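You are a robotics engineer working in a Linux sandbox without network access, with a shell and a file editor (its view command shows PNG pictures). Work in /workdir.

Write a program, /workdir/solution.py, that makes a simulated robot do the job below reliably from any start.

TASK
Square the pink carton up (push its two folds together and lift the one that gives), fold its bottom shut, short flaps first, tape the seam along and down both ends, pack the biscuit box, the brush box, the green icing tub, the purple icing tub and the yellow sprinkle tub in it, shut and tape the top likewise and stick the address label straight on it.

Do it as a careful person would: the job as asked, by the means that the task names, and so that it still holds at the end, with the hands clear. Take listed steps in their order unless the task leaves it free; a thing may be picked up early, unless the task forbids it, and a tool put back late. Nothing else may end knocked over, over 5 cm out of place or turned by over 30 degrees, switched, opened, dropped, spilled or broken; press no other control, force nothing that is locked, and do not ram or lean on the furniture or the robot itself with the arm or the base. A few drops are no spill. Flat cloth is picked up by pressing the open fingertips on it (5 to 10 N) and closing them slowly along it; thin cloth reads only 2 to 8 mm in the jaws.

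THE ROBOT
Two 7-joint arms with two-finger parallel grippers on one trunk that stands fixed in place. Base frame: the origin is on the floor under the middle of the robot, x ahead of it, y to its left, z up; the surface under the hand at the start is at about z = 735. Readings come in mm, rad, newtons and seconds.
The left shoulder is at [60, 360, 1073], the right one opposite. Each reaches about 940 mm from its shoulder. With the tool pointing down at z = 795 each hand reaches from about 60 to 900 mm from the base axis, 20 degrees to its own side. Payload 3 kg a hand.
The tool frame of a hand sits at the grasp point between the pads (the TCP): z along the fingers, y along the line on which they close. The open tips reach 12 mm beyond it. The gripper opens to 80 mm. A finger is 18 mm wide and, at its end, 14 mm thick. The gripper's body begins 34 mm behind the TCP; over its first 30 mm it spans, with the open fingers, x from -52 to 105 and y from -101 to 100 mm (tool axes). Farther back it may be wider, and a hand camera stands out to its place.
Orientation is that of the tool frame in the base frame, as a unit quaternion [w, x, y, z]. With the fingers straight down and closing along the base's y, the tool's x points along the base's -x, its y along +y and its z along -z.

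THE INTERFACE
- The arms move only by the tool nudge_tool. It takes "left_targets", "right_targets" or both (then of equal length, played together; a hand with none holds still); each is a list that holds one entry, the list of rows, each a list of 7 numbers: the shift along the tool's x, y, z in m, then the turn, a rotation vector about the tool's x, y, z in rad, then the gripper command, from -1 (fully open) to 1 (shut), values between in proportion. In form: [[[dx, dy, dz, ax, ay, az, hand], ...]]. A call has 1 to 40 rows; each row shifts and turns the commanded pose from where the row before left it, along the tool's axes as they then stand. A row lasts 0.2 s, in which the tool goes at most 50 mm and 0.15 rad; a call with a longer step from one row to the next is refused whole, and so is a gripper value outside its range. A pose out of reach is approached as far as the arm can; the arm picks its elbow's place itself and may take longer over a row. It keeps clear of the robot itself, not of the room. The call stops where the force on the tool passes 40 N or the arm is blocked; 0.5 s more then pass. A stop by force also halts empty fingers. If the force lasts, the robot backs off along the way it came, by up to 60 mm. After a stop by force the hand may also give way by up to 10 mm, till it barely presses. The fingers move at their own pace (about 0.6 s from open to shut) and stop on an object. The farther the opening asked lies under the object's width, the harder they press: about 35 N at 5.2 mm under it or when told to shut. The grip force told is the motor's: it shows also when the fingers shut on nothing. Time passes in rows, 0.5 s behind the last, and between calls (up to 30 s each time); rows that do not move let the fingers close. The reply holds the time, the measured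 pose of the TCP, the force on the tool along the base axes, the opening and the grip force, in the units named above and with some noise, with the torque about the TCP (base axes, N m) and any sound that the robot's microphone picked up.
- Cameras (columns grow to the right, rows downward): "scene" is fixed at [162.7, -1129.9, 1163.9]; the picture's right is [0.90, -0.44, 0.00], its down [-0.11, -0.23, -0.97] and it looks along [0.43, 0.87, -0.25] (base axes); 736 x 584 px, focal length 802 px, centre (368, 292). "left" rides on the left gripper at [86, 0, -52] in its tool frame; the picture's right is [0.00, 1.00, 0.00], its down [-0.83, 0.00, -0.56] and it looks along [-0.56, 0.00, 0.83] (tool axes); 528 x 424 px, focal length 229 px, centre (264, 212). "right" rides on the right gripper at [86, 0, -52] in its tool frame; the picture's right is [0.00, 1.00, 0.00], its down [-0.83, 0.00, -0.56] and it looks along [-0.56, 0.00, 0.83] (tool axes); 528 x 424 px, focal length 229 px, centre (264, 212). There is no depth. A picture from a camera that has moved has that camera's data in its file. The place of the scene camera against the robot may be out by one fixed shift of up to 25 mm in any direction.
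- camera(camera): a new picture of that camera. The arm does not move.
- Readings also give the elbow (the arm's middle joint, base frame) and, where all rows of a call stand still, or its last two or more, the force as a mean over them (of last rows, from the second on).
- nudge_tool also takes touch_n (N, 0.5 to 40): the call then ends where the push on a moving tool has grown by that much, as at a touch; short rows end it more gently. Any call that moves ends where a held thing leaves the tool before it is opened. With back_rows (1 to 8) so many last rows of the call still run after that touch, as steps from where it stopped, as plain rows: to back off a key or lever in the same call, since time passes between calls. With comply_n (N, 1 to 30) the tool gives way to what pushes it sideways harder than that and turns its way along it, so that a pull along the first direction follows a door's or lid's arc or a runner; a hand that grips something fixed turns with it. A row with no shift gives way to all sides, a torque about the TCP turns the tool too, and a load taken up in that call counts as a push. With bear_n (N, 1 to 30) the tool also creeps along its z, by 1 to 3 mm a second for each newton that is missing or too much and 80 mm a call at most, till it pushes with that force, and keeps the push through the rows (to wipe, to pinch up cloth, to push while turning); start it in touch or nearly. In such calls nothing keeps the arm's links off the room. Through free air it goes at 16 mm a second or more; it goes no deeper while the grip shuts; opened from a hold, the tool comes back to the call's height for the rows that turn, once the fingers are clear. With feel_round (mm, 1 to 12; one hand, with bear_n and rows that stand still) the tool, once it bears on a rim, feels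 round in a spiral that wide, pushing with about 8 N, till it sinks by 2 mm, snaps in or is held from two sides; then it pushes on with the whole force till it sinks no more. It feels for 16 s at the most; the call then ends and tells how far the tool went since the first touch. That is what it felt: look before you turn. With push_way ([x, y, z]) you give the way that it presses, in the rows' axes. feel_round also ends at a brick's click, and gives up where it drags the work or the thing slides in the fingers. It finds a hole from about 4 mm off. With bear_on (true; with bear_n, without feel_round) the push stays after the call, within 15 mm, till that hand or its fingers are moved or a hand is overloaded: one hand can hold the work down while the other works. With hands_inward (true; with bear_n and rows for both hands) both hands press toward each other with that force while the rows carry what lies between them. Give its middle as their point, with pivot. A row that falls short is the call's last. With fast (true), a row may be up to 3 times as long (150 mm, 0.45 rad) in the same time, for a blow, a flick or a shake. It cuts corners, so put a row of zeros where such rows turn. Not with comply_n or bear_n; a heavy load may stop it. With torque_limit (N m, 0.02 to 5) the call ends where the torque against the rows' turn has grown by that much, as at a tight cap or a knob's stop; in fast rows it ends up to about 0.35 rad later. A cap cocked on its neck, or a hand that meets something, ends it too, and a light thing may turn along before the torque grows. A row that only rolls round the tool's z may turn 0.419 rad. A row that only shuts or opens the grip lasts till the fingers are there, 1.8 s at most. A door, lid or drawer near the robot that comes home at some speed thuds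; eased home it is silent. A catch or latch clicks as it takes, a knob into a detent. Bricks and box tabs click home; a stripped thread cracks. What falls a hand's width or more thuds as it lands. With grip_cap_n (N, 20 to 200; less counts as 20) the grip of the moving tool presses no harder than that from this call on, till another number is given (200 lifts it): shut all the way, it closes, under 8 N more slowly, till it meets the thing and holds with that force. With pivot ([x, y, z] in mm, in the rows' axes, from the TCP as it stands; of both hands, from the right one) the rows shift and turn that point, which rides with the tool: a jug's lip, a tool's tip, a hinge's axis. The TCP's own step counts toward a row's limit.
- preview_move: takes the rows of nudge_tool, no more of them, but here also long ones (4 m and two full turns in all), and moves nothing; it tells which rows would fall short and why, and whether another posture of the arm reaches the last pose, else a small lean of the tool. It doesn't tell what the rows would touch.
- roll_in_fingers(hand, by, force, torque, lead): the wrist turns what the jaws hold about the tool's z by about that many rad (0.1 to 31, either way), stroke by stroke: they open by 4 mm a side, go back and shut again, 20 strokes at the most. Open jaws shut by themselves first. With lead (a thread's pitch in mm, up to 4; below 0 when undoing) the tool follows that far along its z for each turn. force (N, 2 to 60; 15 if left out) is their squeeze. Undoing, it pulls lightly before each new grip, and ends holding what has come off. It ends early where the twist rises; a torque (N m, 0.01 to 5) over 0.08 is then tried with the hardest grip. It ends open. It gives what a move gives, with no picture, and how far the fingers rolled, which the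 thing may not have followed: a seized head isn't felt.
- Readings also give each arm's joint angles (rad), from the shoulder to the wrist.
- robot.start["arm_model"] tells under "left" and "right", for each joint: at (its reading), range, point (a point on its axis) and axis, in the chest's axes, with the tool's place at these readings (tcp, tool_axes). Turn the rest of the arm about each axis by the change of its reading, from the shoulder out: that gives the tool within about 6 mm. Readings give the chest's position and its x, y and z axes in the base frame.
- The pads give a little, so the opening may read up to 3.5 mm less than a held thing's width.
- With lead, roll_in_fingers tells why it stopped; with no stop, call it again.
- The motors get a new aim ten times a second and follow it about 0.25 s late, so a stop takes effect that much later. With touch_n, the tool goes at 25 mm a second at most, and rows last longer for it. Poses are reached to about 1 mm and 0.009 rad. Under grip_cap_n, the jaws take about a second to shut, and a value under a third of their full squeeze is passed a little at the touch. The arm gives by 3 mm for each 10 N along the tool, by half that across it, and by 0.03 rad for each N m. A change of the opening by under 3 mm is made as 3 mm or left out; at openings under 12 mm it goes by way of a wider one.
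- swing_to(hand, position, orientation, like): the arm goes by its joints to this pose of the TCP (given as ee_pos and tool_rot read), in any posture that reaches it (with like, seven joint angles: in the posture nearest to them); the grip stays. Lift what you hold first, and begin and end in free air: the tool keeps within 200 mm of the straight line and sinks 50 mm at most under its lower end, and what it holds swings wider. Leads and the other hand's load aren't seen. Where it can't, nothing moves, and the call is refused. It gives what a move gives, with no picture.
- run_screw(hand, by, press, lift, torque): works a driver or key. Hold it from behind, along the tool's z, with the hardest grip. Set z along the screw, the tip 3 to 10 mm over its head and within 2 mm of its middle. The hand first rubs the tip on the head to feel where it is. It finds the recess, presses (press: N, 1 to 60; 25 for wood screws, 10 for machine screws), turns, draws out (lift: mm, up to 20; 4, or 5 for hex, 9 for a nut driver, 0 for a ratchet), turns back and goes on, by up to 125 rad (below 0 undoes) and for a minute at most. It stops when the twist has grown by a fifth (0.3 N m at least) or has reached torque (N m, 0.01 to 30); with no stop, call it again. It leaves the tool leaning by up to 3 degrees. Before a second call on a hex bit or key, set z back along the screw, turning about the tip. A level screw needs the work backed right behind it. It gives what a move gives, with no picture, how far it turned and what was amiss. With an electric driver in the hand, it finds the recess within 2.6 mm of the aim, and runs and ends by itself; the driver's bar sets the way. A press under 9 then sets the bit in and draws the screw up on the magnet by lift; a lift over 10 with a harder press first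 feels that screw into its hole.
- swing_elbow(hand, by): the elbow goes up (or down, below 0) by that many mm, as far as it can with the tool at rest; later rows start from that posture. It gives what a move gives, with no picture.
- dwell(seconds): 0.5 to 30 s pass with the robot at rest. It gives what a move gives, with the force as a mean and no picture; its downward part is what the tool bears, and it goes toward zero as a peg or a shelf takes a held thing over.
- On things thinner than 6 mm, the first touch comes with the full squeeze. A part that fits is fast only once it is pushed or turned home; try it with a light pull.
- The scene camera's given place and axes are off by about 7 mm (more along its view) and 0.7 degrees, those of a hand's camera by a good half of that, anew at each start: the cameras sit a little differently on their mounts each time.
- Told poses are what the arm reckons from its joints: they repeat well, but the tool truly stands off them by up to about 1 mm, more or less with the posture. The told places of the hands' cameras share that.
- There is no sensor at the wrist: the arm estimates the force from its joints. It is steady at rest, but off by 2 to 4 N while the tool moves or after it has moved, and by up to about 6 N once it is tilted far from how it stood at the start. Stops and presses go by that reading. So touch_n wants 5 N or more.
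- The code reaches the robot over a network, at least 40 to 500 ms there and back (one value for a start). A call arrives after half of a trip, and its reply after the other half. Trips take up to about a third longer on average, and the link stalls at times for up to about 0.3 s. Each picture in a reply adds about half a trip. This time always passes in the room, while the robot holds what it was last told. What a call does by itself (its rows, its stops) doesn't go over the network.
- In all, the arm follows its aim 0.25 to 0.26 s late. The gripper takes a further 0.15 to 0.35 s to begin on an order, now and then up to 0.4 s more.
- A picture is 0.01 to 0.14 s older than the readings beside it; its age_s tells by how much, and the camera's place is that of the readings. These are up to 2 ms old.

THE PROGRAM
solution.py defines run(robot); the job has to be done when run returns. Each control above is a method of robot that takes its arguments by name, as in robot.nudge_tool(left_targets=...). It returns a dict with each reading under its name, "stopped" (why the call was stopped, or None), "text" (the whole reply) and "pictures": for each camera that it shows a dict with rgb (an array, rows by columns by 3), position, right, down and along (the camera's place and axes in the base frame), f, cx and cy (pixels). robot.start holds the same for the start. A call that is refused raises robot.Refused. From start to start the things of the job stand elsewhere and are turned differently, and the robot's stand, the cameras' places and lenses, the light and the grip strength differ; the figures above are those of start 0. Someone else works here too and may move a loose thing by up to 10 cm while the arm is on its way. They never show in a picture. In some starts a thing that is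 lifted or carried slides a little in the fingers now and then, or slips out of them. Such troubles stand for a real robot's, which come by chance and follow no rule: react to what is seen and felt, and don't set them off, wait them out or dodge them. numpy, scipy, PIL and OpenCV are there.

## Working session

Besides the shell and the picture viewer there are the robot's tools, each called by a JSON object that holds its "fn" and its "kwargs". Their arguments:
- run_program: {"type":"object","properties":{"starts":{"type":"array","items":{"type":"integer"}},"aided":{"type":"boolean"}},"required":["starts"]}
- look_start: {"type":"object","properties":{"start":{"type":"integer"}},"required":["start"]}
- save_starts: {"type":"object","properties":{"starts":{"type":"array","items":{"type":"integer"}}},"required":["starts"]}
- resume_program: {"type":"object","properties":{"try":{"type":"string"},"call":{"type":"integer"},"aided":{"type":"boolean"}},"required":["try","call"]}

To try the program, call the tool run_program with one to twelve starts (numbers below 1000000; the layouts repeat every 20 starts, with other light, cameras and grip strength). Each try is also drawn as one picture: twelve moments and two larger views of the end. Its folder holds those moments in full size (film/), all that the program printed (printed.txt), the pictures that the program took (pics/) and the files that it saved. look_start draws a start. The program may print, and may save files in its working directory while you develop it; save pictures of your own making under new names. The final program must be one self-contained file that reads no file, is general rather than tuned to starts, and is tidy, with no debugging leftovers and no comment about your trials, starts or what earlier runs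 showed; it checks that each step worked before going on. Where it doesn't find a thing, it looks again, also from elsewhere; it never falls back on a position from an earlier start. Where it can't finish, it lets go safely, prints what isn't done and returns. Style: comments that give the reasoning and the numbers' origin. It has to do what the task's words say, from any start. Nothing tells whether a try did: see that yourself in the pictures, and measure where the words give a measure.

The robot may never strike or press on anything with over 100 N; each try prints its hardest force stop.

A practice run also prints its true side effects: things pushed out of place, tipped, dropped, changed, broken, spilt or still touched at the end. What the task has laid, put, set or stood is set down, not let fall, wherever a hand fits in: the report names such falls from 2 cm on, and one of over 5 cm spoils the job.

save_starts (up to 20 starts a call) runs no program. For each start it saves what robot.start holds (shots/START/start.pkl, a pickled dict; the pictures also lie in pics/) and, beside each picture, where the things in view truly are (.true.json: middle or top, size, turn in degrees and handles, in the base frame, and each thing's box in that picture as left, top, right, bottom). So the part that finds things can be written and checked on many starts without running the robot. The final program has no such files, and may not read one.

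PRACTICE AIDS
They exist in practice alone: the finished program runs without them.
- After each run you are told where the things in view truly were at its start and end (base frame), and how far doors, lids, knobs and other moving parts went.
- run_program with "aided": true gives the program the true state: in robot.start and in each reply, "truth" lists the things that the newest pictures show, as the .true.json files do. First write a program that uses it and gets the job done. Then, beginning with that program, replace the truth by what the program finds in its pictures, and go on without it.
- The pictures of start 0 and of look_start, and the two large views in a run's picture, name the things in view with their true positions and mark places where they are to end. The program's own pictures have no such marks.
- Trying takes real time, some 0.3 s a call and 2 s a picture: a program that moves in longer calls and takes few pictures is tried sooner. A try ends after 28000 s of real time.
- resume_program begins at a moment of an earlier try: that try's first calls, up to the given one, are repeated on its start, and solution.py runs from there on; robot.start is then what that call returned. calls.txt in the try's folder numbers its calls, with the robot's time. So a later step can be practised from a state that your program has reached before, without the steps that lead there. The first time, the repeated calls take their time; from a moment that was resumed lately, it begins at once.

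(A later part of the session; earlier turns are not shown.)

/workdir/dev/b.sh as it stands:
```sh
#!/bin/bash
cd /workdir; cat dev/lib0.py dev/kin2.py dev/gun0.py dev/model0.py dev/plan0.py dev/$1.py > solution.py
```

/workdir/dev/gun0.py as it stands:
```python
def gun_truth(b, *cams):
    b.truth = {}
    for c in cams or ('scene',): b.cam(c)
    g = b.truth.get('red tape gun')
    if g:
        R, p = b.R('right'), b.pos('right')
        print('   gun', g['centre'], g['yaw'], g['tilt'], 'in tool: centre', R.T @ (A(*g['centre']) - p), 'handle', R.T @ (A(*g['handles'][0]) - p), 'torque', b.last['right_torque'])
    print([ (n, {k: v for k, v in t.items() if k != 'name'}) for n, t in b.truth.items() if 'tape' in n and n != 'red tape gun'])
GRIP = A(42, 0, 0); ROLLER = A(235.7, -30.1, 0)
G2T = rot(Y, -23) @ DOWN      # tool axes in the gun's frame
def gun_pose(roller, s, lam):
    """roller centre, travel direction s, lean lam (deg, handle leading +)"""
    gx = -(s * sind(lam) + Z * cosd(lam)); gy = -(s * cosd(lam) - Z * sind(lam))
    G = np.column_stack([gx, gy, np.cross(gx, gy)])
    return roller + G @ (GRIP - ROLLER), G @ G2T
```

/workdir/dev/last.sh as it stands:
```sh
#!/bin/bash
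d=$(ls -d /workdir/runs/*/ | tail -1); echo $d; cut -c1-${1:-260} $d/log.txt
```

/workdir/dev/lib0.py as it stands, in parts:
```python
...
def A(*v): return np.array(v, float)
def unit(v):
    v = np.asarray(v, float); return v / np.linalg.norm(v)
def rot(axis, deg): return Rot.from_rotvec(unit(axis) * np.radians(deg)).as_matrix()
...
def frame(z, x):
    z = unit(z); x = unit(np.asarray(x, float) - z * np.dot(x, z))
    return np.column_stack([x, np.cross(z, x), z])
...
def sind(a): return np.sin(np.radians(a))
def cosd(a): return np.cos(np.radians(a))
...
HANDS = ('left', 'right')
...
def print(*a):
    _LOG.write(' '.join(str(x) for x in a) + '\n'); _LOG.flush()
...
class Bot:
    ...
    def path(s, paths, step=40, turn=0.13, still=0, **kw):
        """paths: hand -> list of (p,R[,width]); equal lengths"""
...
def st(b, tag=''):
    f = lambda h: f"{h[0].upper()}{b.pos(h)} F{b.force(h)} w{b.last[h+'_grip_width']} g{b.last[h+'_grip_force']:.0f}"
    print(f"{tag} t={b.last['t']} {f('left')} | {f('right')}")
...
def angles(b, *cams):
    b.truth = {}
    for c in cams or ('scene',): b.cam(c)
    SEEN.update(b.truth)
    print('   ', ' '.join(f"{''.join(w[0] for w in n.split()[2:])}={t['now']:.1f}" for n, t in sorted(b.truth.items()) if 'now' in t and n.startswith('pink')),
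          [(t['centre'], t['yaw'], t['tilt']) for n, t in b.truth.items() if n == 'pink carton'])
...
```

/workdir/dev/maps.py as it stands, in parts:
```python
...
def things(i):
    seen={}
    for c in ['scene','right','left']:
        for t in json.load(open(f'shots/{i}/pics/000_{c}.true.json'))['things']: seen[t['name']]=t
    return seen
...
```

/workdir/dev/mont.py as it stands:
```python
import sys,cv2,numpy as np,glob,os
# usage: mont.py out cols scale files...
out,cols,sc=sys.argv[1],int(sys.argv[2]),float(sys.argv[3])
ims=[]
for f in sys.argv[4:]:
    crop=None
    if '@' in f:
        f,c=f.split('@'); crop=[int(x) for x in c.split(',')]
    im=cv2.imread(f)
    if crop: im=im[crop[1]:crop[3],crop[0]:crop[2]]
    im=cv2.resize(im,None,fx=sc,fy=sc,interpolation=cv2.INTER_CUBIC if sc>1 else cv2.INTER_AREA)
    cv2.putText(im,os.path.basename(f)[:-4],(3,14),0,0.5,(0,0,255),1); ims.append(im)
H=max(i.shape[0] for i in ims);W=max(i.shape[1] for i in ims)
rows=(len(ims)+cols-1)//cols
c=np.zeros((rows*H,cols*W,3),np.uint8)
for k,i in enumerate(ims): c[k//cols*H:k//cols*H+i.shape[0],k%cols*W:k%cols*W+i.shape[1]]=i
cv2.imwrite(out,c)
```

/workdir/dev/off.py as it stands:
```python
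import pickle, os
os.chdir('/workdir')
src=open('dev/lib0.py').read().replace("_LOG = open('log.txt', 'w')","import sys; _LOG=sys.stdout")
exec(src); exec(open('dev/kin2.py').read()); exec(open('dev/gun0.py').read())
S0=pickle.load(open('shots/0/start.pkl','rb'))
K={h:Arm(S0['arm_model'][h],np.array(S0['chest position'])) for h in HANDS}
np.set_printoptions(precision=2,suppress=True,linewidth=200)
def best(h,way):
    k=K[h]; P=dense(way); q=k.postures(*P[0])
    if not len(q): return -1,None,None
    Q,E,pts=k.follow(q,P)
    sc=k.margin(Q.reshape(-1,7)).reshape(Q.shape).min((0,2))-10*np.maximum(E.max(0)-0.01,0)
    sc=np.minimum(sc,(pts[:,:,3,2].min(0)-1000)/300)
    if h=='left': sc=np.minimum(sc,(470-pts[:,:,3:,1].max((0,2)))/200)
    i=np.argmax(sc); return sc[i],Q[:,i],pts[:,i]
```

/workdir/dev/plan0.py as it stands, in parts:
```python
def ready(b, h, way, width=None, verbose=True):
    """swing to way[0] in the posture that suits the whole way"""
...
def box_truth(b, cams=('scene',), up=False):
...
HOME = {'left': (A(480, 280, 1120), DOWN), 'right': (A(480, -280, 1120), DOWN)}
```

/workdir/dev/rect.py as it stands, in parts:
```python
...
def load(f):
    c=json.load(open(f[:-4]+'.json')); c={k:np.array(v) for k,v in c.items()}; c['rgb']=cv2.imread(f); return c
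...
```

View /workdir/v/a.png

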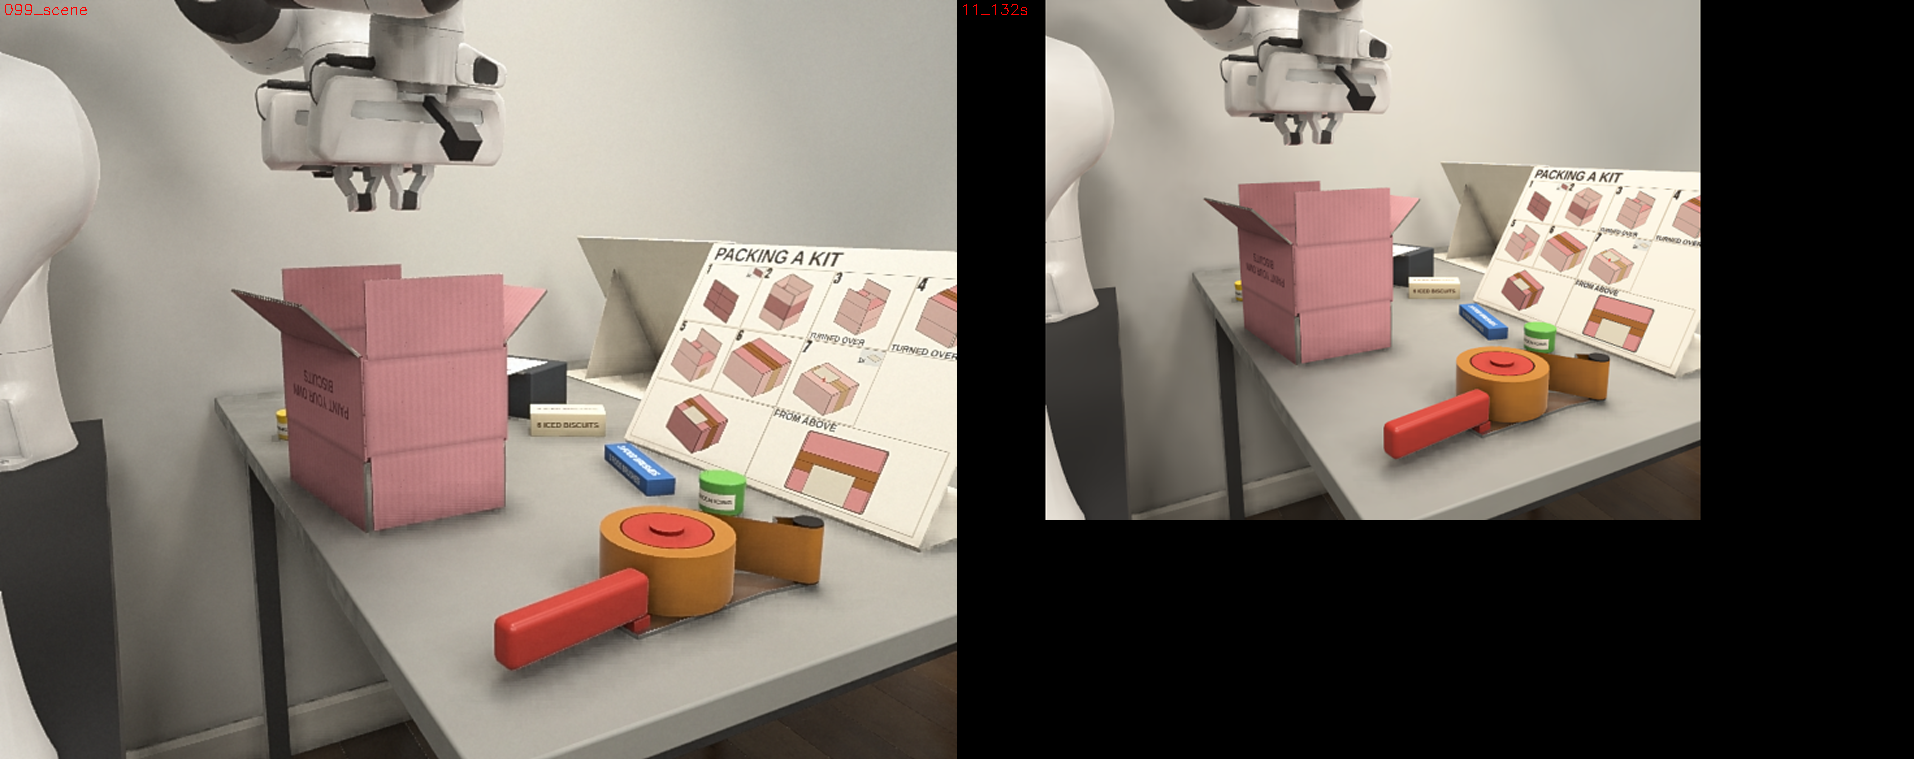

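```bash
cd /workdir; cat > dev/stand0.py <<'E'
def standup_ways(o, u, C2, yaw2, peak=131, V=-32, ll=50, lr=48):
    """o: front wall centre on the table; C2: where the carton is to stand; yaw2: its u there. Returns lists of (left, right) poses."""
    v = np.cross(Z, u)
    e = lambda a: u * cosd(a) + Z * sind(a)
    def L(p, lean):
        R = frame(e(lean - 90), e(lean)); return p - R @ A(9, 0, 12.4), R
    def Rr(p, lean):
        R = frame(e(-90 - lean), e(180 - lean)); return p - R @ A(9, 0, 12.4), R
    P = lambda uu, z: o * A(1, 1, 0) + u * uu + v * V + Z * z
    def state(th, beta, mid, ll, lr, ov, T=np.eye(3)):
        d = 210 * e(beta - th / 2) + 150 * e(beta + th / 2); n = unit(d)
        l, r = L(-d / 2 + n * ov, ll), Rr(d / 2 - n * ov, lr)
        return (mid + T @ l[0], T @ l[1]), (mid + T @ r[0], T @ r[1])
    ontable = lambda th, ll, lr, ov: state(th, th / 2, P(-105, 737.5) + (210 * e(0) + 150 * e(th)) / 2, ll, lr, ov)
    arc = lambda th, ov: Rr(P(105 + 150 * cosd(th) - ov, 739.5 + 150 * sind(th)), 15)
    W = {}
    W['over'] = [(L(P(-120, 900), 4), Rr(P(266, 900), 15))]
    W['near'] = [(L(P(-120, 760), 4), Rr(P(266, 760), 15))]
    W['down'] = [(L(P(-120, 737), 4), Rr(P(266, 745), 15))]
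    pushed = L(P(-94, 737), 4)
    W['push'] = [(pushed, Rr(P(244, 745), 15))]
    W['crack'] = [(pushed, arc(th, 11)) for th in (4, 6, 8)]
    W['open'] = [ontable(12, 6, 15, 8), ontable(16, 10, 15, 6), ontable(22, 14, 15, 5), ontable(28, 18, 15, 5)]
    W['lift'] = [state(30, 10, P(70, 790), 25, 20, 5), state(34, 5, P(70, 810), 35, 30, 5), state(40, 0, P(70, 840), 45, 45, 4)] + \
                [state(th, 0, P(70, 770 + 210 * sind(th / 2)), 45, 45, 3) for th in (50, 60, 70, 80, 90)]
    mid0 = P(70, 950); mid1 = A(C2[0], C2[1], 950)
    dyaw = yaw2 - (np.degrees(np.arctan2(u[1], u[0])) - 45)
    T = lambda k: rot(Z, dyaw * k) @ rot(u, -90 * k)
    W['turn'] = [state(90, 0, mid0 + (mid1 - mid0) * k, 45 + (ll - 45) * k, 45 + (lr - 45) * k, 3, T(k)) for k in np.linspace(0, 1, 11)]
    mid1[2] = 735 + 126 - V + 4
    W['bend'] = [state(th, 0, mid1.copy(), ll, lr, 3, T(1)) for th in (90, 100, 110, 120, peak - 3)]
    mid1[2] -= 4
    W['free'] = [state(th, 0, mid1.copy(), ll, lr, 3, T(1)) for th in (peak - 3, 115, 100, 85, 70)]
    l, r = W['free'][-1]
    W['away'] = [tuple((p - R[:, 2] * 15 + Z * z, R) for p, R in (l, r)) for z in (0, 150)]
    return W
E
cat > /tmp/t.py <<'E'
exec(open('/workdir/dev/off.py').read()); exec(open('dev/stand0.py').read()); exec(open('dev/maps.py').read().split("if __name__")[0])
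for i in range(20):
    c=things(i)['pink carton']; o=A(*c['centre']); u=A(cosd(c['yaw']),sind(c['yaw']),0)
    row=[]
    for yaw2 in (-135,-115,-100,-90):
        W=standup_ways(o,u,o+u*75-X*20,yaw2)
        w=sum(W.values(),[])
        row.append('%.2f/%.2f'%(best('left',[x[0] for x in w])[0],best('right',[x[1] for x in w])[0]))
    print(i,o,c['yaw'],row)
E
python /tmp/t.py
```

```text
0 [586. -56. 737.] -108.0 ['-2.01/0.22', '-1.60/0.02', '-0.59/-1.77', '0.03/-3.08']
1 [438.  55. 737.] -83.0 ['0.14/0.31', '0.03/0.31', '-0.60/0.26', '-0.13/0.12']
2 [515. 115. 737.] -90.0 ['0.12/0.02', '0.06/-0.18', '-0.13/-0.80', '-0.42/-2.26']Traceback (most recent call last):
  File "/tmp/t.py", line 3, in <module>
    c=things(i)['pink carton']; o=A(*c['centre']); u=A(cosd(c['yaw']),sind(c['yaw']),0)
      ~~~~~~~~~^^^^^^^^^^^^^^^
KeyError: 'pink carton'
```

```bash
cd /workdir; cat > dev/truths.py <<'E'
import json,glob
def things(i):
    seen={}
    for f in sorted(glob.glob(f'/workdir/shots/{i}/pics/000_*.true.json')):
        for t in json.load(open(f))['things']: seen[t['name']]=t
    return seen
def carton(i):
    T=things(i)
    if 'pink carton' in T: c=T['pink carton']; return A(*c['centre']),c['yaw']
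    w=T.get('pink carton back wall') 
    v=-A(*w['axis'])*np.sign(-w['axis'][0]); u=np.cross(v,Z)
    return A(*w['centre'][:2],737)-u*150, round(float(np.degrees(np.arctan2(u[1],u[0]))))
E
cat > /tmp/t.py <<'E'
exec(open('/workdir/dev/off.py').read()); exec(open('dev/stand0.py').read()); exec(open('dev/truths.py').read())
for i in range(20): print(i,carton(i), things(i).get('red tape gun',{}).get('handles'))
for i,yaw2 in ((0,-135),(2,-100),(1,-90)):
    o,yaw=carton(i); u=A(cosd(yaw),sind(yaw),0)
    W=standup_ways(o,u,o+u*75-X*20,yaw2); w=sum(W.values(),[])
    for j,h in enumerate(HANDS):
        sc,Q,pts=best(h,[x[j] for x in w]); print(i,h,sc); print(np.hstack([Q,pts[:,3]])[::6])
E
python /tmp/t.py
```

```text
0 (array([586., -56., 737.]), -108.0) [[544.0, -407.0, 764.0]]
1 (array([438.,  55., 737.]), -83.0) [[432.0, -304.0, 764.0]]
2 (array([515., 115., 737.]), -90.0) [[465.0, -319.0, 764.0]]
3 (array([574. ,  46.5, 737. ]), -108) [[519.0, -402.0, 764.0]]
4 (array([505.,  48., 737.]), -88.0) [[452.0, -381.0, 764.0]]
5 (array([582.,  13., 737.]), -93.0) [[502.0, -341.0, 764.0]]
6 (array([400.,  35., 737.]), -95.0) None
7 (array([511., -37., 737.]), -99.0) [[439.0, -401.0, 764.0]]
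8 (array([482.,  47., 737.]), -64.0) [[472.0, -429.0, 764.0]]
9 (array([492.,  -9., 737.]), -101.0) None
10 (array([496.,   6., 737.]), -77.0) None
11 (array([644.,  20., 737.]), -98.0) [[547.0, -414.0, 764.0]]
12 (array([548.,  70., 737.]), -80.0) None
13 (array([526., -19., 737.]), -106.0) None
14 (array([415.,  15., 737.]), -90.0) [[365.0, -419.0, 764.0]]
15 (array([465.,  27., 737.]), -71.0) None
16 (array([503.,  76., 737.]), -100.0) None
17 (array([644.,  42., 737.]), -99.0) [[587.0, -388.0, 764.0]]
18 (array([507., -26., 737.]), -92.0) [[469.0, -395.0, 764.0]]
19 (array([490.,  55., 737.]), -81.0) None
0 left -2.0083229322723004
[[  -1.51   -1.47    1.52    1.9     1.52    1.62    0.98  123.77   41.53 1108.01]
 [  -1.51   -1.62    1.78    1.84    1.74    1.42    1.02  122.28   41.1  1039.35]
 [  -1.58   -1.55    1.82    1.86    1.83    1.48    0.91  143.95   44.67 1058.  ]
 [  -1.77   -1.27    1.81    1.93    1.9     1.83    0.76  198.16   73.79 1148.49]
 [  -1.63   -1.14    1.62    1.93    1.79    1.88    0.92  159.71   76.39 1200.86]
 [  -1.84   -1.11    1.75    1.71    1.69    2.08    1.33  215.55  101.96 1199.2 ]
 [  -2.05   -1.11    1.93    1.55    1.72    2.27    1.74  264.01  131.86 1187.11]
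 [  -2.2    -1.1     2.13    1.53    1.82    2.37    2.08  292.81  156.13 1177.46]
 [  -2.34   -1.11    2.41    1.46    1.78    2.24    2.08  316.13  176.03 1157.97]
 [  -2.43   -1.05    2.49    1.5     1.64    2.21    2.08  324.42  195.92 1172.12]
 [  -2.41   -0.78    2.41    1.6     1.58    2.27    2.08  293.5   222.9  1255.66]]
0 right 0.21945228569666497
[[   1.74    1.18   -1.69    2.61    1.49    1.44    0.98   91.4   -61.79 1202.21]
 [   1.57    1.24   -1.22    2.52    1.88    1.25    0.89  137.73  -52.32 1149.7 ]
 [   1.64    1.19   -1.35    2.56    1.76    1.28    0.94  118.12  -54.89 1173.66]
 [   1.41    0.97   -1.37    2.63    1.92    1.58    0.61  183.66 -107.42 1238.9 ]
 [   1.71    0.93   -1.7     2.64    1.78    1.56    0.85  107.85 -104.61 1270.78]
 [   1.32    0.82   -1.51    2.36    1.44    1.84    1.08  197.09 -152.07 1284.18]
 [   0.96    0.87   -1.25    2.05    1.26    2.17    1.33  272.41 -194.76 1257.92]
 [   0.68    1.     -1.05    1.75    1.2     2.5     1.63  327.98 -234.27 1210.77]
 [   0.62    1.12   -0.94    1.66    1.27    2.53    1.73  346.49 -235.75 1168.27]
 [   0.56    1.15   -0.95    1.61    1.23    2.56    1.7   355.88 -251.77 1158.61]
 [   0.57    0.94   -1.08    1.59    1.19    2.72    1.86  333.   -272.4  1229.23]]
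2 left -0.1336086042742481
[[   1.85    1.29   -1.66    2.49    1.39    1.44    0.93   56.36   47.23 1167.38]
 [   1.75    1.37   -1.23    2.4     1.75    1.24    0.92   79.87   35.88 1108.76]
 [   1.66    1.31   -1.23    2.43    1.84    1.32    0.77  109.94   41.91 1128.25]
 [   1.48    1.03   -1.42    2.51    1.78    1.72    0.55  167.29   91.52 1225.08]
 [   1.76    0.98   -1.77    2.52    1.63    1.75    0.8    91.92   95.67 1262.36]
 [   1.62    0.88   -1.68    2.44    1.52    1.89    1.2   130.71  117.88 1280.65]
 [   1.44    0.78   -1.53    2.43    1.54    2.03    1.55  170.03  147.35 1295.26]
 [   1.27    0.7    -1.33    2.52    1.68    2.15    1.85  201.42  175.88 1302.81]
 [   1.08    0.8    -1.05    2.47    1.86    2.2     1.89  243.51  168.37 1263.52]
 [   1.06    0.82   -1.07    2.52    1.8     2.24    1.83  248.19  169.98 1260.55]
 [   1.55    0.56   -1.74    2.64    1.61    2.19    2.08  144.7   206.96 1348.93]]
2 right -0.799807751965182
[[  -1.22    1.63    1.62    2.45   -1.48    1.4    -3.49  245.29 -628.59 1059.35]
 [  -1.15    1.73    1.26    2.35   -1.81    1.22   -3.49  258.23 -608.92  999.6 ]
 [  -1.15    1.7     1.37    2.39   -1.72    1.28   -3.47  261.82 -610.52 1016.84]
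 [  -1.36    1.73    1.22    2.45   -1.53    0.81   -3.65  198.74 -645.44  995.93]
 [  -1.25    1.71    1.46    2.47   -1.42    0.88   -3.6   236.2  -629.92 1020.56]
 [  -1.06    1.73    1.56    2.14   -0.91    1.27   -3.65  284.68 -591.63 1022.96]
 [  -0.78    1.73    1.58    1.69   -0.57    1.68   -3.64  339.88 -521.06 1024.65]
 [  -0.43    1.69    1.52    1.13   -0.28    2.12   -3.44  378.87 -415.57 1030.36]
 [  -0.26    1.73    1.42    0.91   -0.22    2.23   -3.42  380.61 -361.47 1011.51]
 [  -0.14    1.73    1.39    0.62   -0.21    2.39   -3.49  377.89 -322.18 1009.13]
 [  -0.08    1.55    1.4     0.47    0.07    2.53   -3.25  381.45 -303.79 1063.96]]
1 left -0.1300775443837364
[[  -0.53   -0.45    1.13    2.77    0.77    0.68    1.62    7.68  242.82 1373.47]
 [  -1.89   -0.49    2.65    2.57    1.3     0.27    1.23  162.76  169.69 1317.86]
 [  -2.04   -0.45    2.73    2.56    1.67    0.33    0.79  182.78  191.32 1324.39]
 [  -2.21   -0.04    2.6     2.76    1.71    0.69    0.5   143.79  318.87 1386.06]
 [  -2.2     0.36    2.71    2.8     1.26    0.49    1.1    63.72  413.33 1395.27]
 [  -2.24    0.32    2.64    2.78    1.24    0.75    1.49   72.41  407.48 1395.97]
 [  -2.24    0.23    2.53    2.79    1.45    1.01    1.68   92.93  394.22 1396.2 ]
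 [  -2.21    0.08    2.45    2.87    1.76    1.35    1.77  125.14  360.88 1393.11]
 [  -2.19   -0.32    2.5     2.78    2.01    1.71    1.74  195.41  255.96 1351.49]
 [  -2.21   -0.31    2.47    2.85    1.96    1.73    1.68  195.73  262.11 1353.55]
 [  -2.29    0.63    2.45    3.04    1.66    1.06    2.08   11.53  496.02 1366.01]]
1 right 0.12033907180665127
[[   1.93    1.3    -1.71    2.61    1.5     1.59    0.76   29.72  -49.26 1168.61]
 [   1.84    1.34   -1.25    2.54    1.88    1.4     0.71   53.38  -36.94 1119.78]
 [   1.9     1.31   -1.39    2.58    1.77    1.44    0.75   36.64  -41.55 1141.21]
 [   1.6     1.08   -1.4     2.59    1.82    1.77    0.48  133.5   -72.21 1208.57]
 [   1.87    1.04   -1.71    2.62    1.69    1.78    0.69   59.16  -81.34 1243.23]
 [   1.48    0.99   -1.49    2.2     1.32    2.06    0.86  166.2  -101.54 1241.92]
 [   1.16    1.08   -1.25    1.73    1.09    2.37    1.07  248.81 -126.18 1200.55]
 [   0.88    1.25   -1.08    1.19    0.99    2.73    1.37  315.14 -165.79 1134.35]
 [   0.84    1.38   -1.01    1.06    1.05    2.77    1.52  324.25 -169.01 1089.2 ]
 [   0.72    1.43   -0.99    0.9     1.09    2.8     1.59  345.52 -201.75 1072.91]
 [   0.57    1.26   -0.96    0.72    1.25    3.      1.91  361.69 -246.64 1125.12]]
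```

```bash
cd /workdir; cat > dev/stand0.py <<'E'
def standup_ways(o, u, C2, yaw2, peak=131, V=-32, ll=45, lr=45):
    """o: front wall centre on the table; C2: where the carton is to stand; yaw2: its u there. Returns lists of (left, right) poses."""
    v = np.cross(Z, u)
    e = lambda a: u * cosd(a) + Z * sind(a)
    def L(p, lean):
        R = frame(e(lean - 90), -e(lean)); return p - R @ A(-9, 0, 12.4), R
    def Rr(p, lean):
        R = frame(e(-90 - lean), -e(180 - lean)); return p - R @ A(-9, 0, 12.4), R
    P = lambda uu, z: o * A(1, 1, 0) + u * uu + v * V + Z * z
    def state(th, beta, mid, ll, lr, ov, T=np.eye(3)):
        d = 210 * e(beta - th / 2) + 150 * e(beta + th / 2); n = unit(d)
        l, r = L(-d / 2 + n * ov, ll), Rr(d / 2 - n * ov, lr)
        return (mid + T @ l[0], T @ l[1]), (mid + T @ r[0], T @ r[1])
    ontable = lambda th, ll, lr, ov: state(th, th / 2, P(-105, 737.5) + (210 * e(0) + 150 * e(th)) / 2, ll, lr, ov)
    arc = lambda th, ov: Rr(P(105 + 150 * cosd(th) - ov, 739.5 + 150 * sind(th)), 5)
    W = {}
    W['over'] = [(L(P(-115, 900), 4), Rr(P(264, 900), 5))]
    W['near'] = [(L(P(-115, 760), 4), Rr(P(264, 760), 5))]
    W['down'] = [(L(P(-115, 737), 4), Rr(P(264, 745), 5))]
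    pushed = L(P(-94, 737), 4)
    W['push'] = [(pushed, Rr(P(244, 745), 5))]
    W['crack'] = [(pushed, arc(th, 11)) for th in (4, 6, 8)]
    W['open'] = [ontable(12, 4, 6, 8), ontable(16, 4, 8, 6), ontable(22, 4, 10, 5), ontable(28, 4, 12, 5)]
    W['lift'] = [state(30, 10, P(70, 800), 8, 14, 5), state(34, 4, P(70, 835), 20, 22, 5), state(40, 0, P(70, 872), 45, 45, 4)] + \
                [state(th, 0, P(70, max(880, 770 + 210 * sind(th / 2))), 45, 45, 3) for th in (50, 60, 70, 80, 90)]
    mid0 = P(70, 950); mid1 = A(C2[0], C2[1], 950)
    dyaw = yaw2 - (np.degrees(np.arctan2(u[1], u[0])) - 45)
    T = lambda k: rot(Z, dyaw * k) @ rot(u, -90 * k)
    W['turn'] = [state(90, 0, mid0 + (mid1 - mid0) * k, 45 + (ll - 45) * k, 45 + (lr - 45) * k, 3, T(k)) for k in np.linspace(0, 1, 11)]
    mid1[2] = 735 + 126 - V + 4
    W['bend'] = [state(th, 0, mid1.copy(), ll, lr, 3, T(1)) for th in (90, 100, 110, 120, peak - 3)]
    mid1[2] -= 4
    W['free'] = [state(th, 0, mid1.copy(), ll, lr, 3, T(1)) for th in (peak - 3, 115, 100, 85, 70)]
    l, r = W['free'][-1]
    W['away'] = [tuple((p - R[:, 2] * 15 + Z * z, R) for p, R in (l, r)) for z in (0, 150)]
    return W
E
python - <<'E'
s=open('/workdir/dev/off.py').read()
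s=s.replace("    if h=='left'","    sc=np.minimum(sc,(((1 if h=='left' else -1)*pts[:,:,3,1]).min(0)-120)/200)\n    if h=='left'")
open('/workdir/dev/off.py','w').write(s)
E
cat > /tmp/t.py <<'E'
exec(open('/workdir/dev/off.py').read()); exec(open('dev/stand0.py').read()); exec(open('dev/truths.py').read())
for i in range(20):
    o,yaw=carton(i); u=A(cosd(yaw),sind(yaw),0)
    row=[]
    for yaw2 in (-135,-115,-100,-90):
        W=standup_ways(o,u,o+u*75-X*20,yaw2)
        w=sum(W.values(),[])
        row.append('%.2f/%.2f'%(best('left',[x[0] for x in w])[0],best('right',[x[1] for x in w])[0]))
    print(i,o,yaw,row)
E
python /tmp/t.py
```

```text
0 [586. -56. 737.] -108.0 ['0.51/0.33', '0.51/0.22', '0.51/-1.89', '0.49/-3.03']
1 [438.  55. 737.] -83.0 ['0.22/0.33', '0.22/0.33', '0.22/0.32', '0.05/0.11']
2 [515. 115. 737.] -90.0 ['0.41/0.51', '0.27/0.50', '0.31/-0.76', '0.25/-2.18']
3 [574.   46.5 737. ] -108 ['0.52/0.37', '0.51/0.35', '0.51/-1.64', '0.36/-3.21']
4 [505.  48. 737.] -88.0 ['0.45/0.44', '0.45/0.44', '0.42/-0.21', '0.24/-1.61']
5 [582.  13. 737.] -93.0 ['0.45/0.59', '0.45/0.09', '0.45/-2.37', '0.47/-3.77']
6 [400.  35. 737.] -95.0 ['0.21/0.04', '0.21/0.04', '0.07/0.04', '-1.29/0.04']
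7 [511. -37. 737.] -99.0 ['0.51/0.26', '0.50/0.25', '0.44/0.16', '0.29/-1.11']
8 [482.  47. 737.] -64.0 ['0.27/0.77', '0.27/0.52', '0.27/-0.47', '0.25/-1.96']
9 [492.  -9. 737.] -101.0 ['0.54/0.21', '0.54/0.20', '0.35/0.17', '0.20/-0.44']
10 [496.   6. 737.] -77.0 ['0.42/0.57', '0.42/0.54', '0.43/-0.47', '0.28/-1.57']
11 [644.  20. 737.] -98.0 ['0.30/0.51', '0.52/-1.78', '0.52/-4.19', '0.53/-5.12']
12 [548.  70. 737.] -80.0 ['0.49/0.73', '0.47/0.26', '0.49/-1.95', '0.39/-3.39']
13 [526. -19. 737.] -106.0 ['0.54/0.20', '0.53/0.20', '0.44/0.13', '0.28/-1.29']
14 [415.  15. 737.] -90.0 ['0.26/0.14', '0.26/0.14', '0.15/0.14', '0.00/0.14']
15 [465.  27. 737.] -71.0 ['0.28/0.58', '0.28/0.58', '0.28/0.23', '0.19/-0.93']
16 [503.  76. 737.] -100.0 ['0.50/0.29', '0.45/0.29', '0.37/0.13', '0.17/-1.13']
17 [644.  42. 737.] -99.0 ['0.34/0.52', '0.52/-1.69', '0.55/-4.26', '0.55/-5.50']
18 [507. -26. 737.] -92.0 ['0.49/0.34', '0.46/0.34', '0.44/0.12', '0.29/-1.46']
19 [490.  55. 737.] -81.0 ['0.36/0.51', '0.36/0.51', '0.36/0.11', '0.21/-1.52']
```

```bash
cd /workdir; cat > dev/flap0.py <<'E'
def flap_pose(hinge, d, phi, r, lean):
    """closed fingertip on the outer face of a flap folded inward by phi; d points outward; r = radius of inner edge"""
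    R = frame(-Z * cosd(lean) - d * sind(lean), d)
    along = Z * cosd(phi) - d * sind(phi); nrm = d * cosd(phi) + Z * sind(phi)
    if phi < -lean:
        return hinge + along * 76 + nrm * 2.5 - R @ A(-9, 0, 12.4 - (76 - r)), R
    if phi < 90 - lean:
        return hinge + along * r + nrm * 2 - R @ A(-9, 0, 12.4), R
    return hinge + along * (r - 18) + nrm * 2 - R @ A(9, 0, 12.4), R
def both(b, w, **kw): return b.path({'left': [s[0] for s in w], 'right': [s[1] for s in w]}, **kw)
def home(b):
    for h in HANDS: ready(b, h, [HOME[h]])
def splay_long(b, C, a, n):
    def tip(d, ang, r, lean, dz=0):
        R = frame(-Z * cosd(lean) - d * sind(lean), d)
        return C + d * 75 + r * (Z * cosd(ang) + d * sind(ang)) + Z * dz - R @ A(9, 0, 12.4), R
    ways = {}
    for h, d in (('left', n), ('right', -n)):
        ways[h] = [tip(d, -8, 60, 12, 110), tip(d, -8, 60, 12)] + [tip(d, k, 60, 12) for k in range(10, 91, 10)]
        ready(b, h, ways[h])
    b.path({h: ways[h][1:2] for h in HANDS}, step=15)
    b.path({h: ways[h][2:] for h in HANDS}, step=8); st(b)
    b.path({h: ways[h][:4:-1] + [(ways[h][5][0] + Z * 130, None)] for h in HANDS}, step=15)
E
sed -i 's#dev/plan0.py#dev/plan0.py dev/stand0.py dev/flap0.py#' dev/b.sh
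cat > dev/e11.py <<'E'
def run(robot):
    b = Bot(robot)
    c = b.truth['pink carton']; o = A(*c['centre']); u = A(cosd(c['yaw']), sind(c['yaw']), 0)
    W = standup_ways(o, u, A(455, -10, 0), -105, peak=133, lr=55)
    w = sum(W.values(), [])
    for j, h in enumerate(HANDS): ready(b, h, [x[j] for x in w], 0)
    both(b, W['near']); both(b, W['down'], step=10); st(b)
    both(b, W['push'], step=5, still=3); st(b)
    both(b, W['crack'], step=3, still=2); st(b); angles(b)
    both(b, W['open'], step=4, still=2); st(b); angles(b)
    both(b, W['lift'], step=6, turn=0.05, still=2); st(b); angles(b)
    both(b, W['turn'], step=10, turn=0.06, still=2); st(b); angles(b)
    both(b, W['bend'], step=6, still=2); st(b); angles(b)
    both(b, W['free'], step=4); both(b, W['away'], step=20); angles(b)
    home(b)
    C, a, n = box_truth(b)
    splay_long(b, C, a, n); home(b)
    C, a, n = box_truth(b)
    ways = {}
    for h, d in (('left', -a), ('right', a)):
        H = C + d * 105 - Z * 3
        w = [flap_pose(H, d, phi, r, 15) for phi, r in ((0, 68), (15, 68), (30, 67), (45, 66), (60, 65), (75, 63), (90, 60), (105, 58), (120, 56), (135, 54))]
        ways[h] = [(w[0][0] + d * 12 + Z * 90, w[0][1]), (w[0][0] + d * 12, w[0][1])] + w
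        ready(b, h, ways[h])
    b.path({h: ways[h][1:2] for h in HANDS}, step=15); st(b)
    for i in range(2, 12):
        b.path({h: ways[h][i:i + 1] for h in HANDS}, step=6, still=2); st(b); box_truth(b)
    b.path({h: [(ways[h][-1][0] + Z * 150, None)] for h in HANDS}, step=10); st(b); box_truth(b)
    home(b)
E
dev/b.sh e11
```

```text
(no output)
```

{"fn": "run_program", "kwargs": {"starts": [4], "aided": true}}

```text
start 4: the program ran to its end; ended at 116 s after 59 calls; force stops 1, the hardest at 60 N; side effects: none; picture: runs/019_start4/film.png
truly, at the start (base frame, mm): pink carton middle [505.0, 48.0, 737.0], turned -88.0 degrees; biscuit box middle [765.0, 119.0, 752.0], turned -30.0 degrees; pink carton inside top [460.0, 46.0, 813.0], turned -88.0 degrees; brush box middle [735.0, -85.0, 745.0], turned -105.0 degrees; green icing tub middle [747.0, -213.0, 753.0], turned -69.0 degrees; purple icing tub middle [537.0, 416.0, 753.0], turned -84.0 degrees; yellow sprinkle tub middle [409.0, 281.0, 753.0], turned -60.0 degrees; address label middle [744.0, 262.0, 810.0], turned -62.0 degrees; pink carton back top flap middle [600.0, -98.0, 746.0], turned to 0.0 degrees (shut 90.0, open 0.0); pink carton right top flap middle [597.0, -128.0, 739.0], turned to -0.0 degrees (shut 90.0, open 0.0); pink carton back wall middle [511.0, -102.0, 746.0], turned to 178.0 degrees (shut 90.0, open 0.0); pink carton right wall middle [513.0, -132.0, 739.0], turned to 2.0 degrees (shut 90.0, open 0.0); pink carton back bottom flap middle [423.0, -106.0, 746.0], turned to 0.0 degrees (shut 90.0, open 0.0); pink carton right bottom flap middle [428.0, -136.0, 739.0], turned to -0.0 degrees (shut 90.0, open 0.0); pink carton front top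 flap middle [594.0, 52.0, 737.0], turned to 0.0 degrees (shut 90.0, open 0.0); red tape gun middle [541.0, -348.0, 764.0], turned 9.0 degrees
truly, at the end (base frame, mm): pink carton middle [375.0, 157.0, 737.0], turned -72.0 degrees; biscuit box middle [819.0, 130.0, 752.0], turned -31.0 degrees; pink carton inside top [333.0, 144.0, 813.0], turned -72.0 degrees; brush box middle [735.0, -85.0, 745.0], turned -105.0 degrees; green icing tub middle [747.0, -213.0, 753.0], turned -69.0 degrees; purple icing tub middle [537.0, 416.0, 753.0], turned -84.0 degrees; yellow sprinkle tub middle [401.0, 300.0, 753.0], turned -61.0 degrees; address label middle [744.0, 262.0, 810.0], turned -62.0 degrees; pink carton left top flap middle [444.0, 221.0, 775.0], turned to 0.0 degrees (shut 90.0, open 0.0); red tape gun middle [541.0, -348.0, 764.0], turned 9.0 degrees; pink carton left wall middle [363.0, 195.0, 775.0], turned to 27.5 degrees (shut 90.0, open 0.0); pink carton back top flap middle [501.0, 58.0, 810.0], turned to 0.3 degrees (shut 90.0, open 0.0); pink carton front top flap middle [460.0, 184.0, 737.0], turned to 0.6 degrees (shut 90.0, open 0.0); pink carton back wall middle [416.0, 31.0, 810.0], turned to 152.5 degrees (shut 90.0, open 0.0); pink carton left bottom flap middle [283.0, 169.0, 775.0], turned to -0.4 degrees (shut 90.0, open 0.0); pink carton right top flap middle [509.0, 19.0, 771.0], turned to -0.3 degrees (shut 90.0, open 0.0)
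truly, parts that move: pink carton back top flap turns from 90 (shut) to 0 (open) degrees: 0 at the start, 0 to 6.9 on the way, 0.3 at the end; pink carton right top flap turns from 90 (shut) to 0 (open) degrees: -0 at the start, -0.7 to 1.4 on the way, -0.3 at the end; pink carton back wall turns from 90 (shut) to 0 (open) degrees: 178 at the start, 45.6 to 178 on the way, 152.5 at the end; pink carton right wall turns from 90 (shut) to 0 (open) degrees: 2 at the start, 2 to 134.4 on the way, 27.5 at the end; pink carton back bottom flap turns from 90 (shut) to 0 (open) degrees: 0 at the start, 0 to 0 on the way, 0 at the end; pink carton right bottom flap turns from 90 (shut) to 0 (open) degrees: -0 at the start, -0 to 0.2 on the way, 0.2 at the end; pink carton front top flap turns from 90 (shut) to 0 (open) degrees: 0 at the start, 0 to 1.4 on the way, 0.6 at the end; pink carton left wall turns from 90 (shut) to 0 (open) degrees: 2 at the start, 2 to 134.4 on the way, 27.5 at the end
```

```bash
cd /workdir; dev/last.sh 200; tail -1 $(ls -d runs/*/ | tail -1)calls.txt
```

```text
/workdir/runs/019_start4/
ready left score 0.36 [0.56, -0.02, -0.14, 2.58, 0.11, 0.56, -1.21] -> [-0.36, -0.06, 0.34, 2.62, 1.35, 1.74, -1.01]
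ready right score 0.24 [0.54, -0.04, -0.25, 2.6, 0.14, 0.57, -1.43] -> [0.06, 0.74, 0.05, 1.41, 0.81, 2.37, -0.89]
 t=12.1 L[469.4 172.3 748.4] F[-0.1 -0.7 -0.4] w0.0 g19 | R[ 482.7 -226.7  756.4] F[ 3.2 -1.9  0.9] w0.0 g19
 t=14.3 L[469.7 161.5 748.3] F[-3.5 29.   1.5] w0.0 g19 | R[ 482.7 -217.2  756. ] F[ -0.1 -27.2   2.8] w0.0 g19
 t=16.6 L[469.8 161.7 748.3] F[-2.7 29.2  1.4] w0.0 g18 | R[ 482.6 -215.5  772.5] F[  0.8 -27.3   2.9] w0.0 g19
    bbf=0.0 bw=171.7 fbf=0.1 lbf=0.0 ltf=0.0 lw=8.3 rbf=-0.0 rw=8.3 [([505.0, 48.0, 737.0], -88.0, 0)]
 t=20.5 L[469.4 162.8 748.2] F[-0.8 13.9 -1.3] w0.0 g19 | R[ 482.4 -200.9  818.8] F[  1.1 -12.5   5.1] w0.0 g19
    bbf=0.0 bw=152.0 fbf=0.1 lbf=0.0 ltf=0.0 lw=28.0 rbf=-0.0 rw=28.0 [([505.0, 48.0, 737.0], -88.0, 0)]
 t=30.5 L[470.5 117.1 941.8] F[-0.8 -0.2 -0.8] w0.0 g19 | R[ 480.4 -162.1  900.4] F[ 1.1 -3.3  0.6] w0.0 g19
    bbf=0.0 bw=86.3 fbf=0.1 lbf=0.0 ltf=0.0 lw=93.7 rbf=0.1 rtf=-0.0 rw=93.7 [([501.0, 32.0, 852.0], -102.0, 49)]
 t=38.6 L[404.9 123.  949.9] F[-2.   0.8  0. ] w0.0 g19 | R[ 507.  -141.2  949.9] F[ 3.6 -3.7  2.7] w0.0 g18
    bbf=0.0 bw=86.0 fbf=0.1 lbf=-0.4 ltf=0.0 lw=94.0 rbf=0.2 rtf=1.4 rw=94.0 [([435.0, 28.0, 863.0], -97.0, 53)]
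 t=44.0 L[434.9  81.8 897.2] F[-3.1  1.9  0.8] w0.0 g19 | R[477.2 -99.3 896.3] F[ 5.1 -3.1  1.9] w0.0 g19
    bbf=0.0 bw=45.6 fbf=0.1 lbf=-0.4 lw=134.4 rbf=0.2 rtf=1.0 rw=134.4 [([498.0, 9.0, 817.0], -79.0, 51)]
   >> heard: thud
    bbf=0.0 btf=0.1 bw=101.8 lbf=-0.4 ltf=0.0 lw=78.2 rbf=0.2 rw=78.2 [([480.0, 43.0, 737.0], -70.0, 0)]
ready left score 0.35 [-0.87, -0.67, 0.88, 2.33, 0.52, 1.32, -0.25] -> [-0.87, -0.67, 0.88, 2.33, 0.52, 1.32, -0.25]
ready right score 0.68 [-0.35, -0.45, 0.48, 2.35, 0.22, 1.2, 0.0] -> [-0.35, -0.45, 0.48, 2.35, 0.22, 1.2, 0.0]
box [555.6  54.2 787.5] -70.0 0 bbf=0.0 btf=0.1 bw=101.8 lbf=-0.4 ltf=0.0 lw=78.2 rbf=0.2
ready left score 0.35 [-0.26, 0.55, 0.82, 1.75, -0.26, 1.15, -2.16] -> [-0.13, 0.94, 0.62, 1.53, -0.43, 1.0, -2.2]
ready right score 0.59 [0.24, 0.19, 0.51, 2.18, -0.3, 0.61, 0.61] -> [0.48, 0.44, 0.22, 2.35, -0.79, 0.22, 1.08]
   >> stopped in row 8 (right hand): the force on the tool passed its limit at 60 N (the readings are from after the stop); the commanded pose is now the measured one
 t=70.2 L[675.5  97.3 800.9] F[-1.  -0.2 -0.2] w0.0 g19 | R[433.9   9.5 800.8] F[-1.4 -1.3  1. ] w0.0 g0
ready left score 0.67 [-0.57, -0.52, 0.66, 2.35, 0.33, 1.23, -0.09] -> [-0.57, -0.52, 0.66, 2.35, 0.33, 1.23, -0.09]
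ready right score 0.68 [0.1, -0.4, 0.08, 2.36, 0.03, 1.18, 0.16] -> [0.1, -0.4, 0.08, 2.36, 0.03, 1.18, 0.16]
box [452.   81.8 787.5] -75.0 0 bbf=0.0 btf=0.3 bw=142.4 ftf=1.1 lbf=-0.4 ltf=0.0 lw=37.6 rw=37.6
ready left score 0.26 [-0.62, -0.58, 1.02, 2.75, 1.02, 0.85, -1.7] -> [-0.13, 0.43, 0.54, 2.69, 0.03, -0.08, -1.0]
ready right score 0.62 [0.14, 0.09, 0.45, 2.32, 0.33, 0.67, -1.5] -> [0.32, 0.58, 0.37, 2.24, 0.17, 0.26, -1.37]
 t=88.8 L[418.  209.  861.9] F[-0.2 -0.3  1.4] w0.0 g19 | R[486.2 -44.9 863.3] F[1.5 0.  0.2] w0.0 g0
 t=90.3 L[421.4 196.9 862.1] F[-1.5  0.5 -0.2] w0.0 g19 | R[483.4 -33.7 862.5] F[ 1.5 -1.3  1.7] w0.0 g0
box [452.   81.8 787.5] -75.0 0 bbf=0.0 btf=0.3 bw=142.4 ftf=1.1 lbf=-0.4 ltf=0.0 lw=37.6 rtf=-0.7 rw=37.6
 t=92.2 L[425.5 179.9 860.1] F[-1.6  1.8 -0.5] w0.0 g19 | R[478.4 -16.5 860.6] F[ 3.7 -2.1  0.6] w0.0 g0
box [452.   81.8 787.5] -75.0 0 bbf=0.0 btf=0.3 bw=142.4 ftf=1.1 lbf=-0.4 ltf=0.0 lw=37.6 rtf=-0.7 rw=37.6
 t=94.1 L[430.2 164.4 852.8] F[ 0.  -0.4  0.1] w0.0 g19 | R[474.6  -0.8 853.4] F[ 1.1 -1.2  0.3] w0.0 g0
box [452.   81.8 787.5] -75.0 0 bbf=0.0 btf=0.3 bw=142.4 ftf=1.1 lbf=-0.4 ltf=0.0 lw=37.6 rtf=-0.7 rw=37.6
 t=96.1 L[433.8 151.8 842.1] F[0.8 0.3 0.9] w0.0 g19 | R[471.   11.9 842.8] F[ 1.8 -1.7  1.6] w0.0 g0
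box [444.7  90.2 787.5] -74.0 0 bbf=0.0 btf=0.3 bw=145.0 ftf=1.1 ltf=0.0 lw=35.0 rbf=0.2 rtf=-0.7 rw=35.0
 t=98.0 L[435.8 142.2 827.9] F[-1.1 -0.9 -0.2] w0.0 g18 | R[468.9  21.8 828.8] F[ 0.2 -1.5  0.4] w0.0 g0
box [433.  101.  787.5] -72.0 0 bbf=0.0 btf=0.3 bw=151.3 ftf=1.1 ltf=0.0 lw=28.7 rtf=-0.7 rw=28.7
 t=99.9 L[437.5 137.8 812.8] F[-0.3 -0.4  1.6] w0.0 g19 | R[467.   27.  813.2] F[ 1.7 -1.2  1.8] w0.0 g0
box [424.7 100.1 787.5] -72.0 0 bbf=0.0 btf=0.3 bw=157.9 ftf=1.1 ltf=0.0 lw=22.1 rtf=-0.7 rw=22.1
 t=101.6 L[436.7 138.3 800.3] F[ 0.  -1.2  2. ] w0.0 g19 | R[467.5  25.2 800.9] F[ 1.3 -0.5  1.3] w0.0 g0
box [418.7  97.2 787.5] -72.0 0 bbf=0.0 btf=0.3 bw=162.8 ftf=1.1 ltf=0.0 lw=17.2 rtf=-0.7 rw=17.2
 t=103.3 L[436.7 140.9 789.7] F[-1.7 -0.5  0.6] w0.0 g19 | R[468.9  22.9 791.1] F[ 2.1 -1.5  3.1] w0.0 g0
box [414.5  95.1 787.5] -71.0 0 bbf=0.0 btf=0.3 bw=166.7 ftf=0.9 ltf=0.0 lw=13.3 rtf=-0.6 rw=13.3
 t=105.0 L[434.9 145.8 781.4] F[ 1.  -1.4 -0.1] w0.0 g19 | R[470.4  17.6 781.6] F[ 2.4 -1.3  1.1] w0.0 g0
box [410.5  92.2 788.5] -72.0 1 btf=0.3 bw=170.1 ftf=0.8 ltf=0.0 lw=9.9 rbf=0.2 rtf=-0.4 rw=9.9
 t=106.8 L[433.3 153.  774.6] F[ 0.1 -0.9  1.6] w0.0 g19 | R[471.4  11.3 774.9] F[ 0.2 -0.2  0.3] w0.0 g0
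box [408.7  89.8 789.5] -72.0 1 btf=0.3 bw=172.5 ftf=0.6 ltf=0.0 lw=7.5 rbf=0.2 rtf=-0.3 rw=7.5
 t=110.7 L[433.2 152.4 925.1] F[ 0.1  0.3 -2.3] w0.0 g19 | R[471.3  11.2 925.2] F[ 2.5  0.3 -0.4] w0.0 g0
box [429.9 104.9 787.5] -72.0 0 bbf=0.0 btf=0.3 bw=152.5 ftf=0.6 ltf=0.0 lw=27.5 rtf=-0.3 rw=27.5
ready left score 0.35 [-0.87, -0.67, 0.88, 2.33, 0.52, 1.32, -0.25] -> [-0.87, -0.67, 0.88, 2.33, 0.52, 1.32, -0.25]
ready right score 0.68 [-0.24, -0.43, 0.38, 2.36, 0.17, 1.2, 0.04] -> [-0.24, -0.43, 0.38, 2.36, 0.17, 1.2, 0.04]
59 116.4 s swing_to
```

```bash
cd /workdir; python dev/mont.py v/a.png 3 0.8 $(ls runs/019_start4/pics/*scene.png | head -7 | tail -6)
```

```text
(no output)
```

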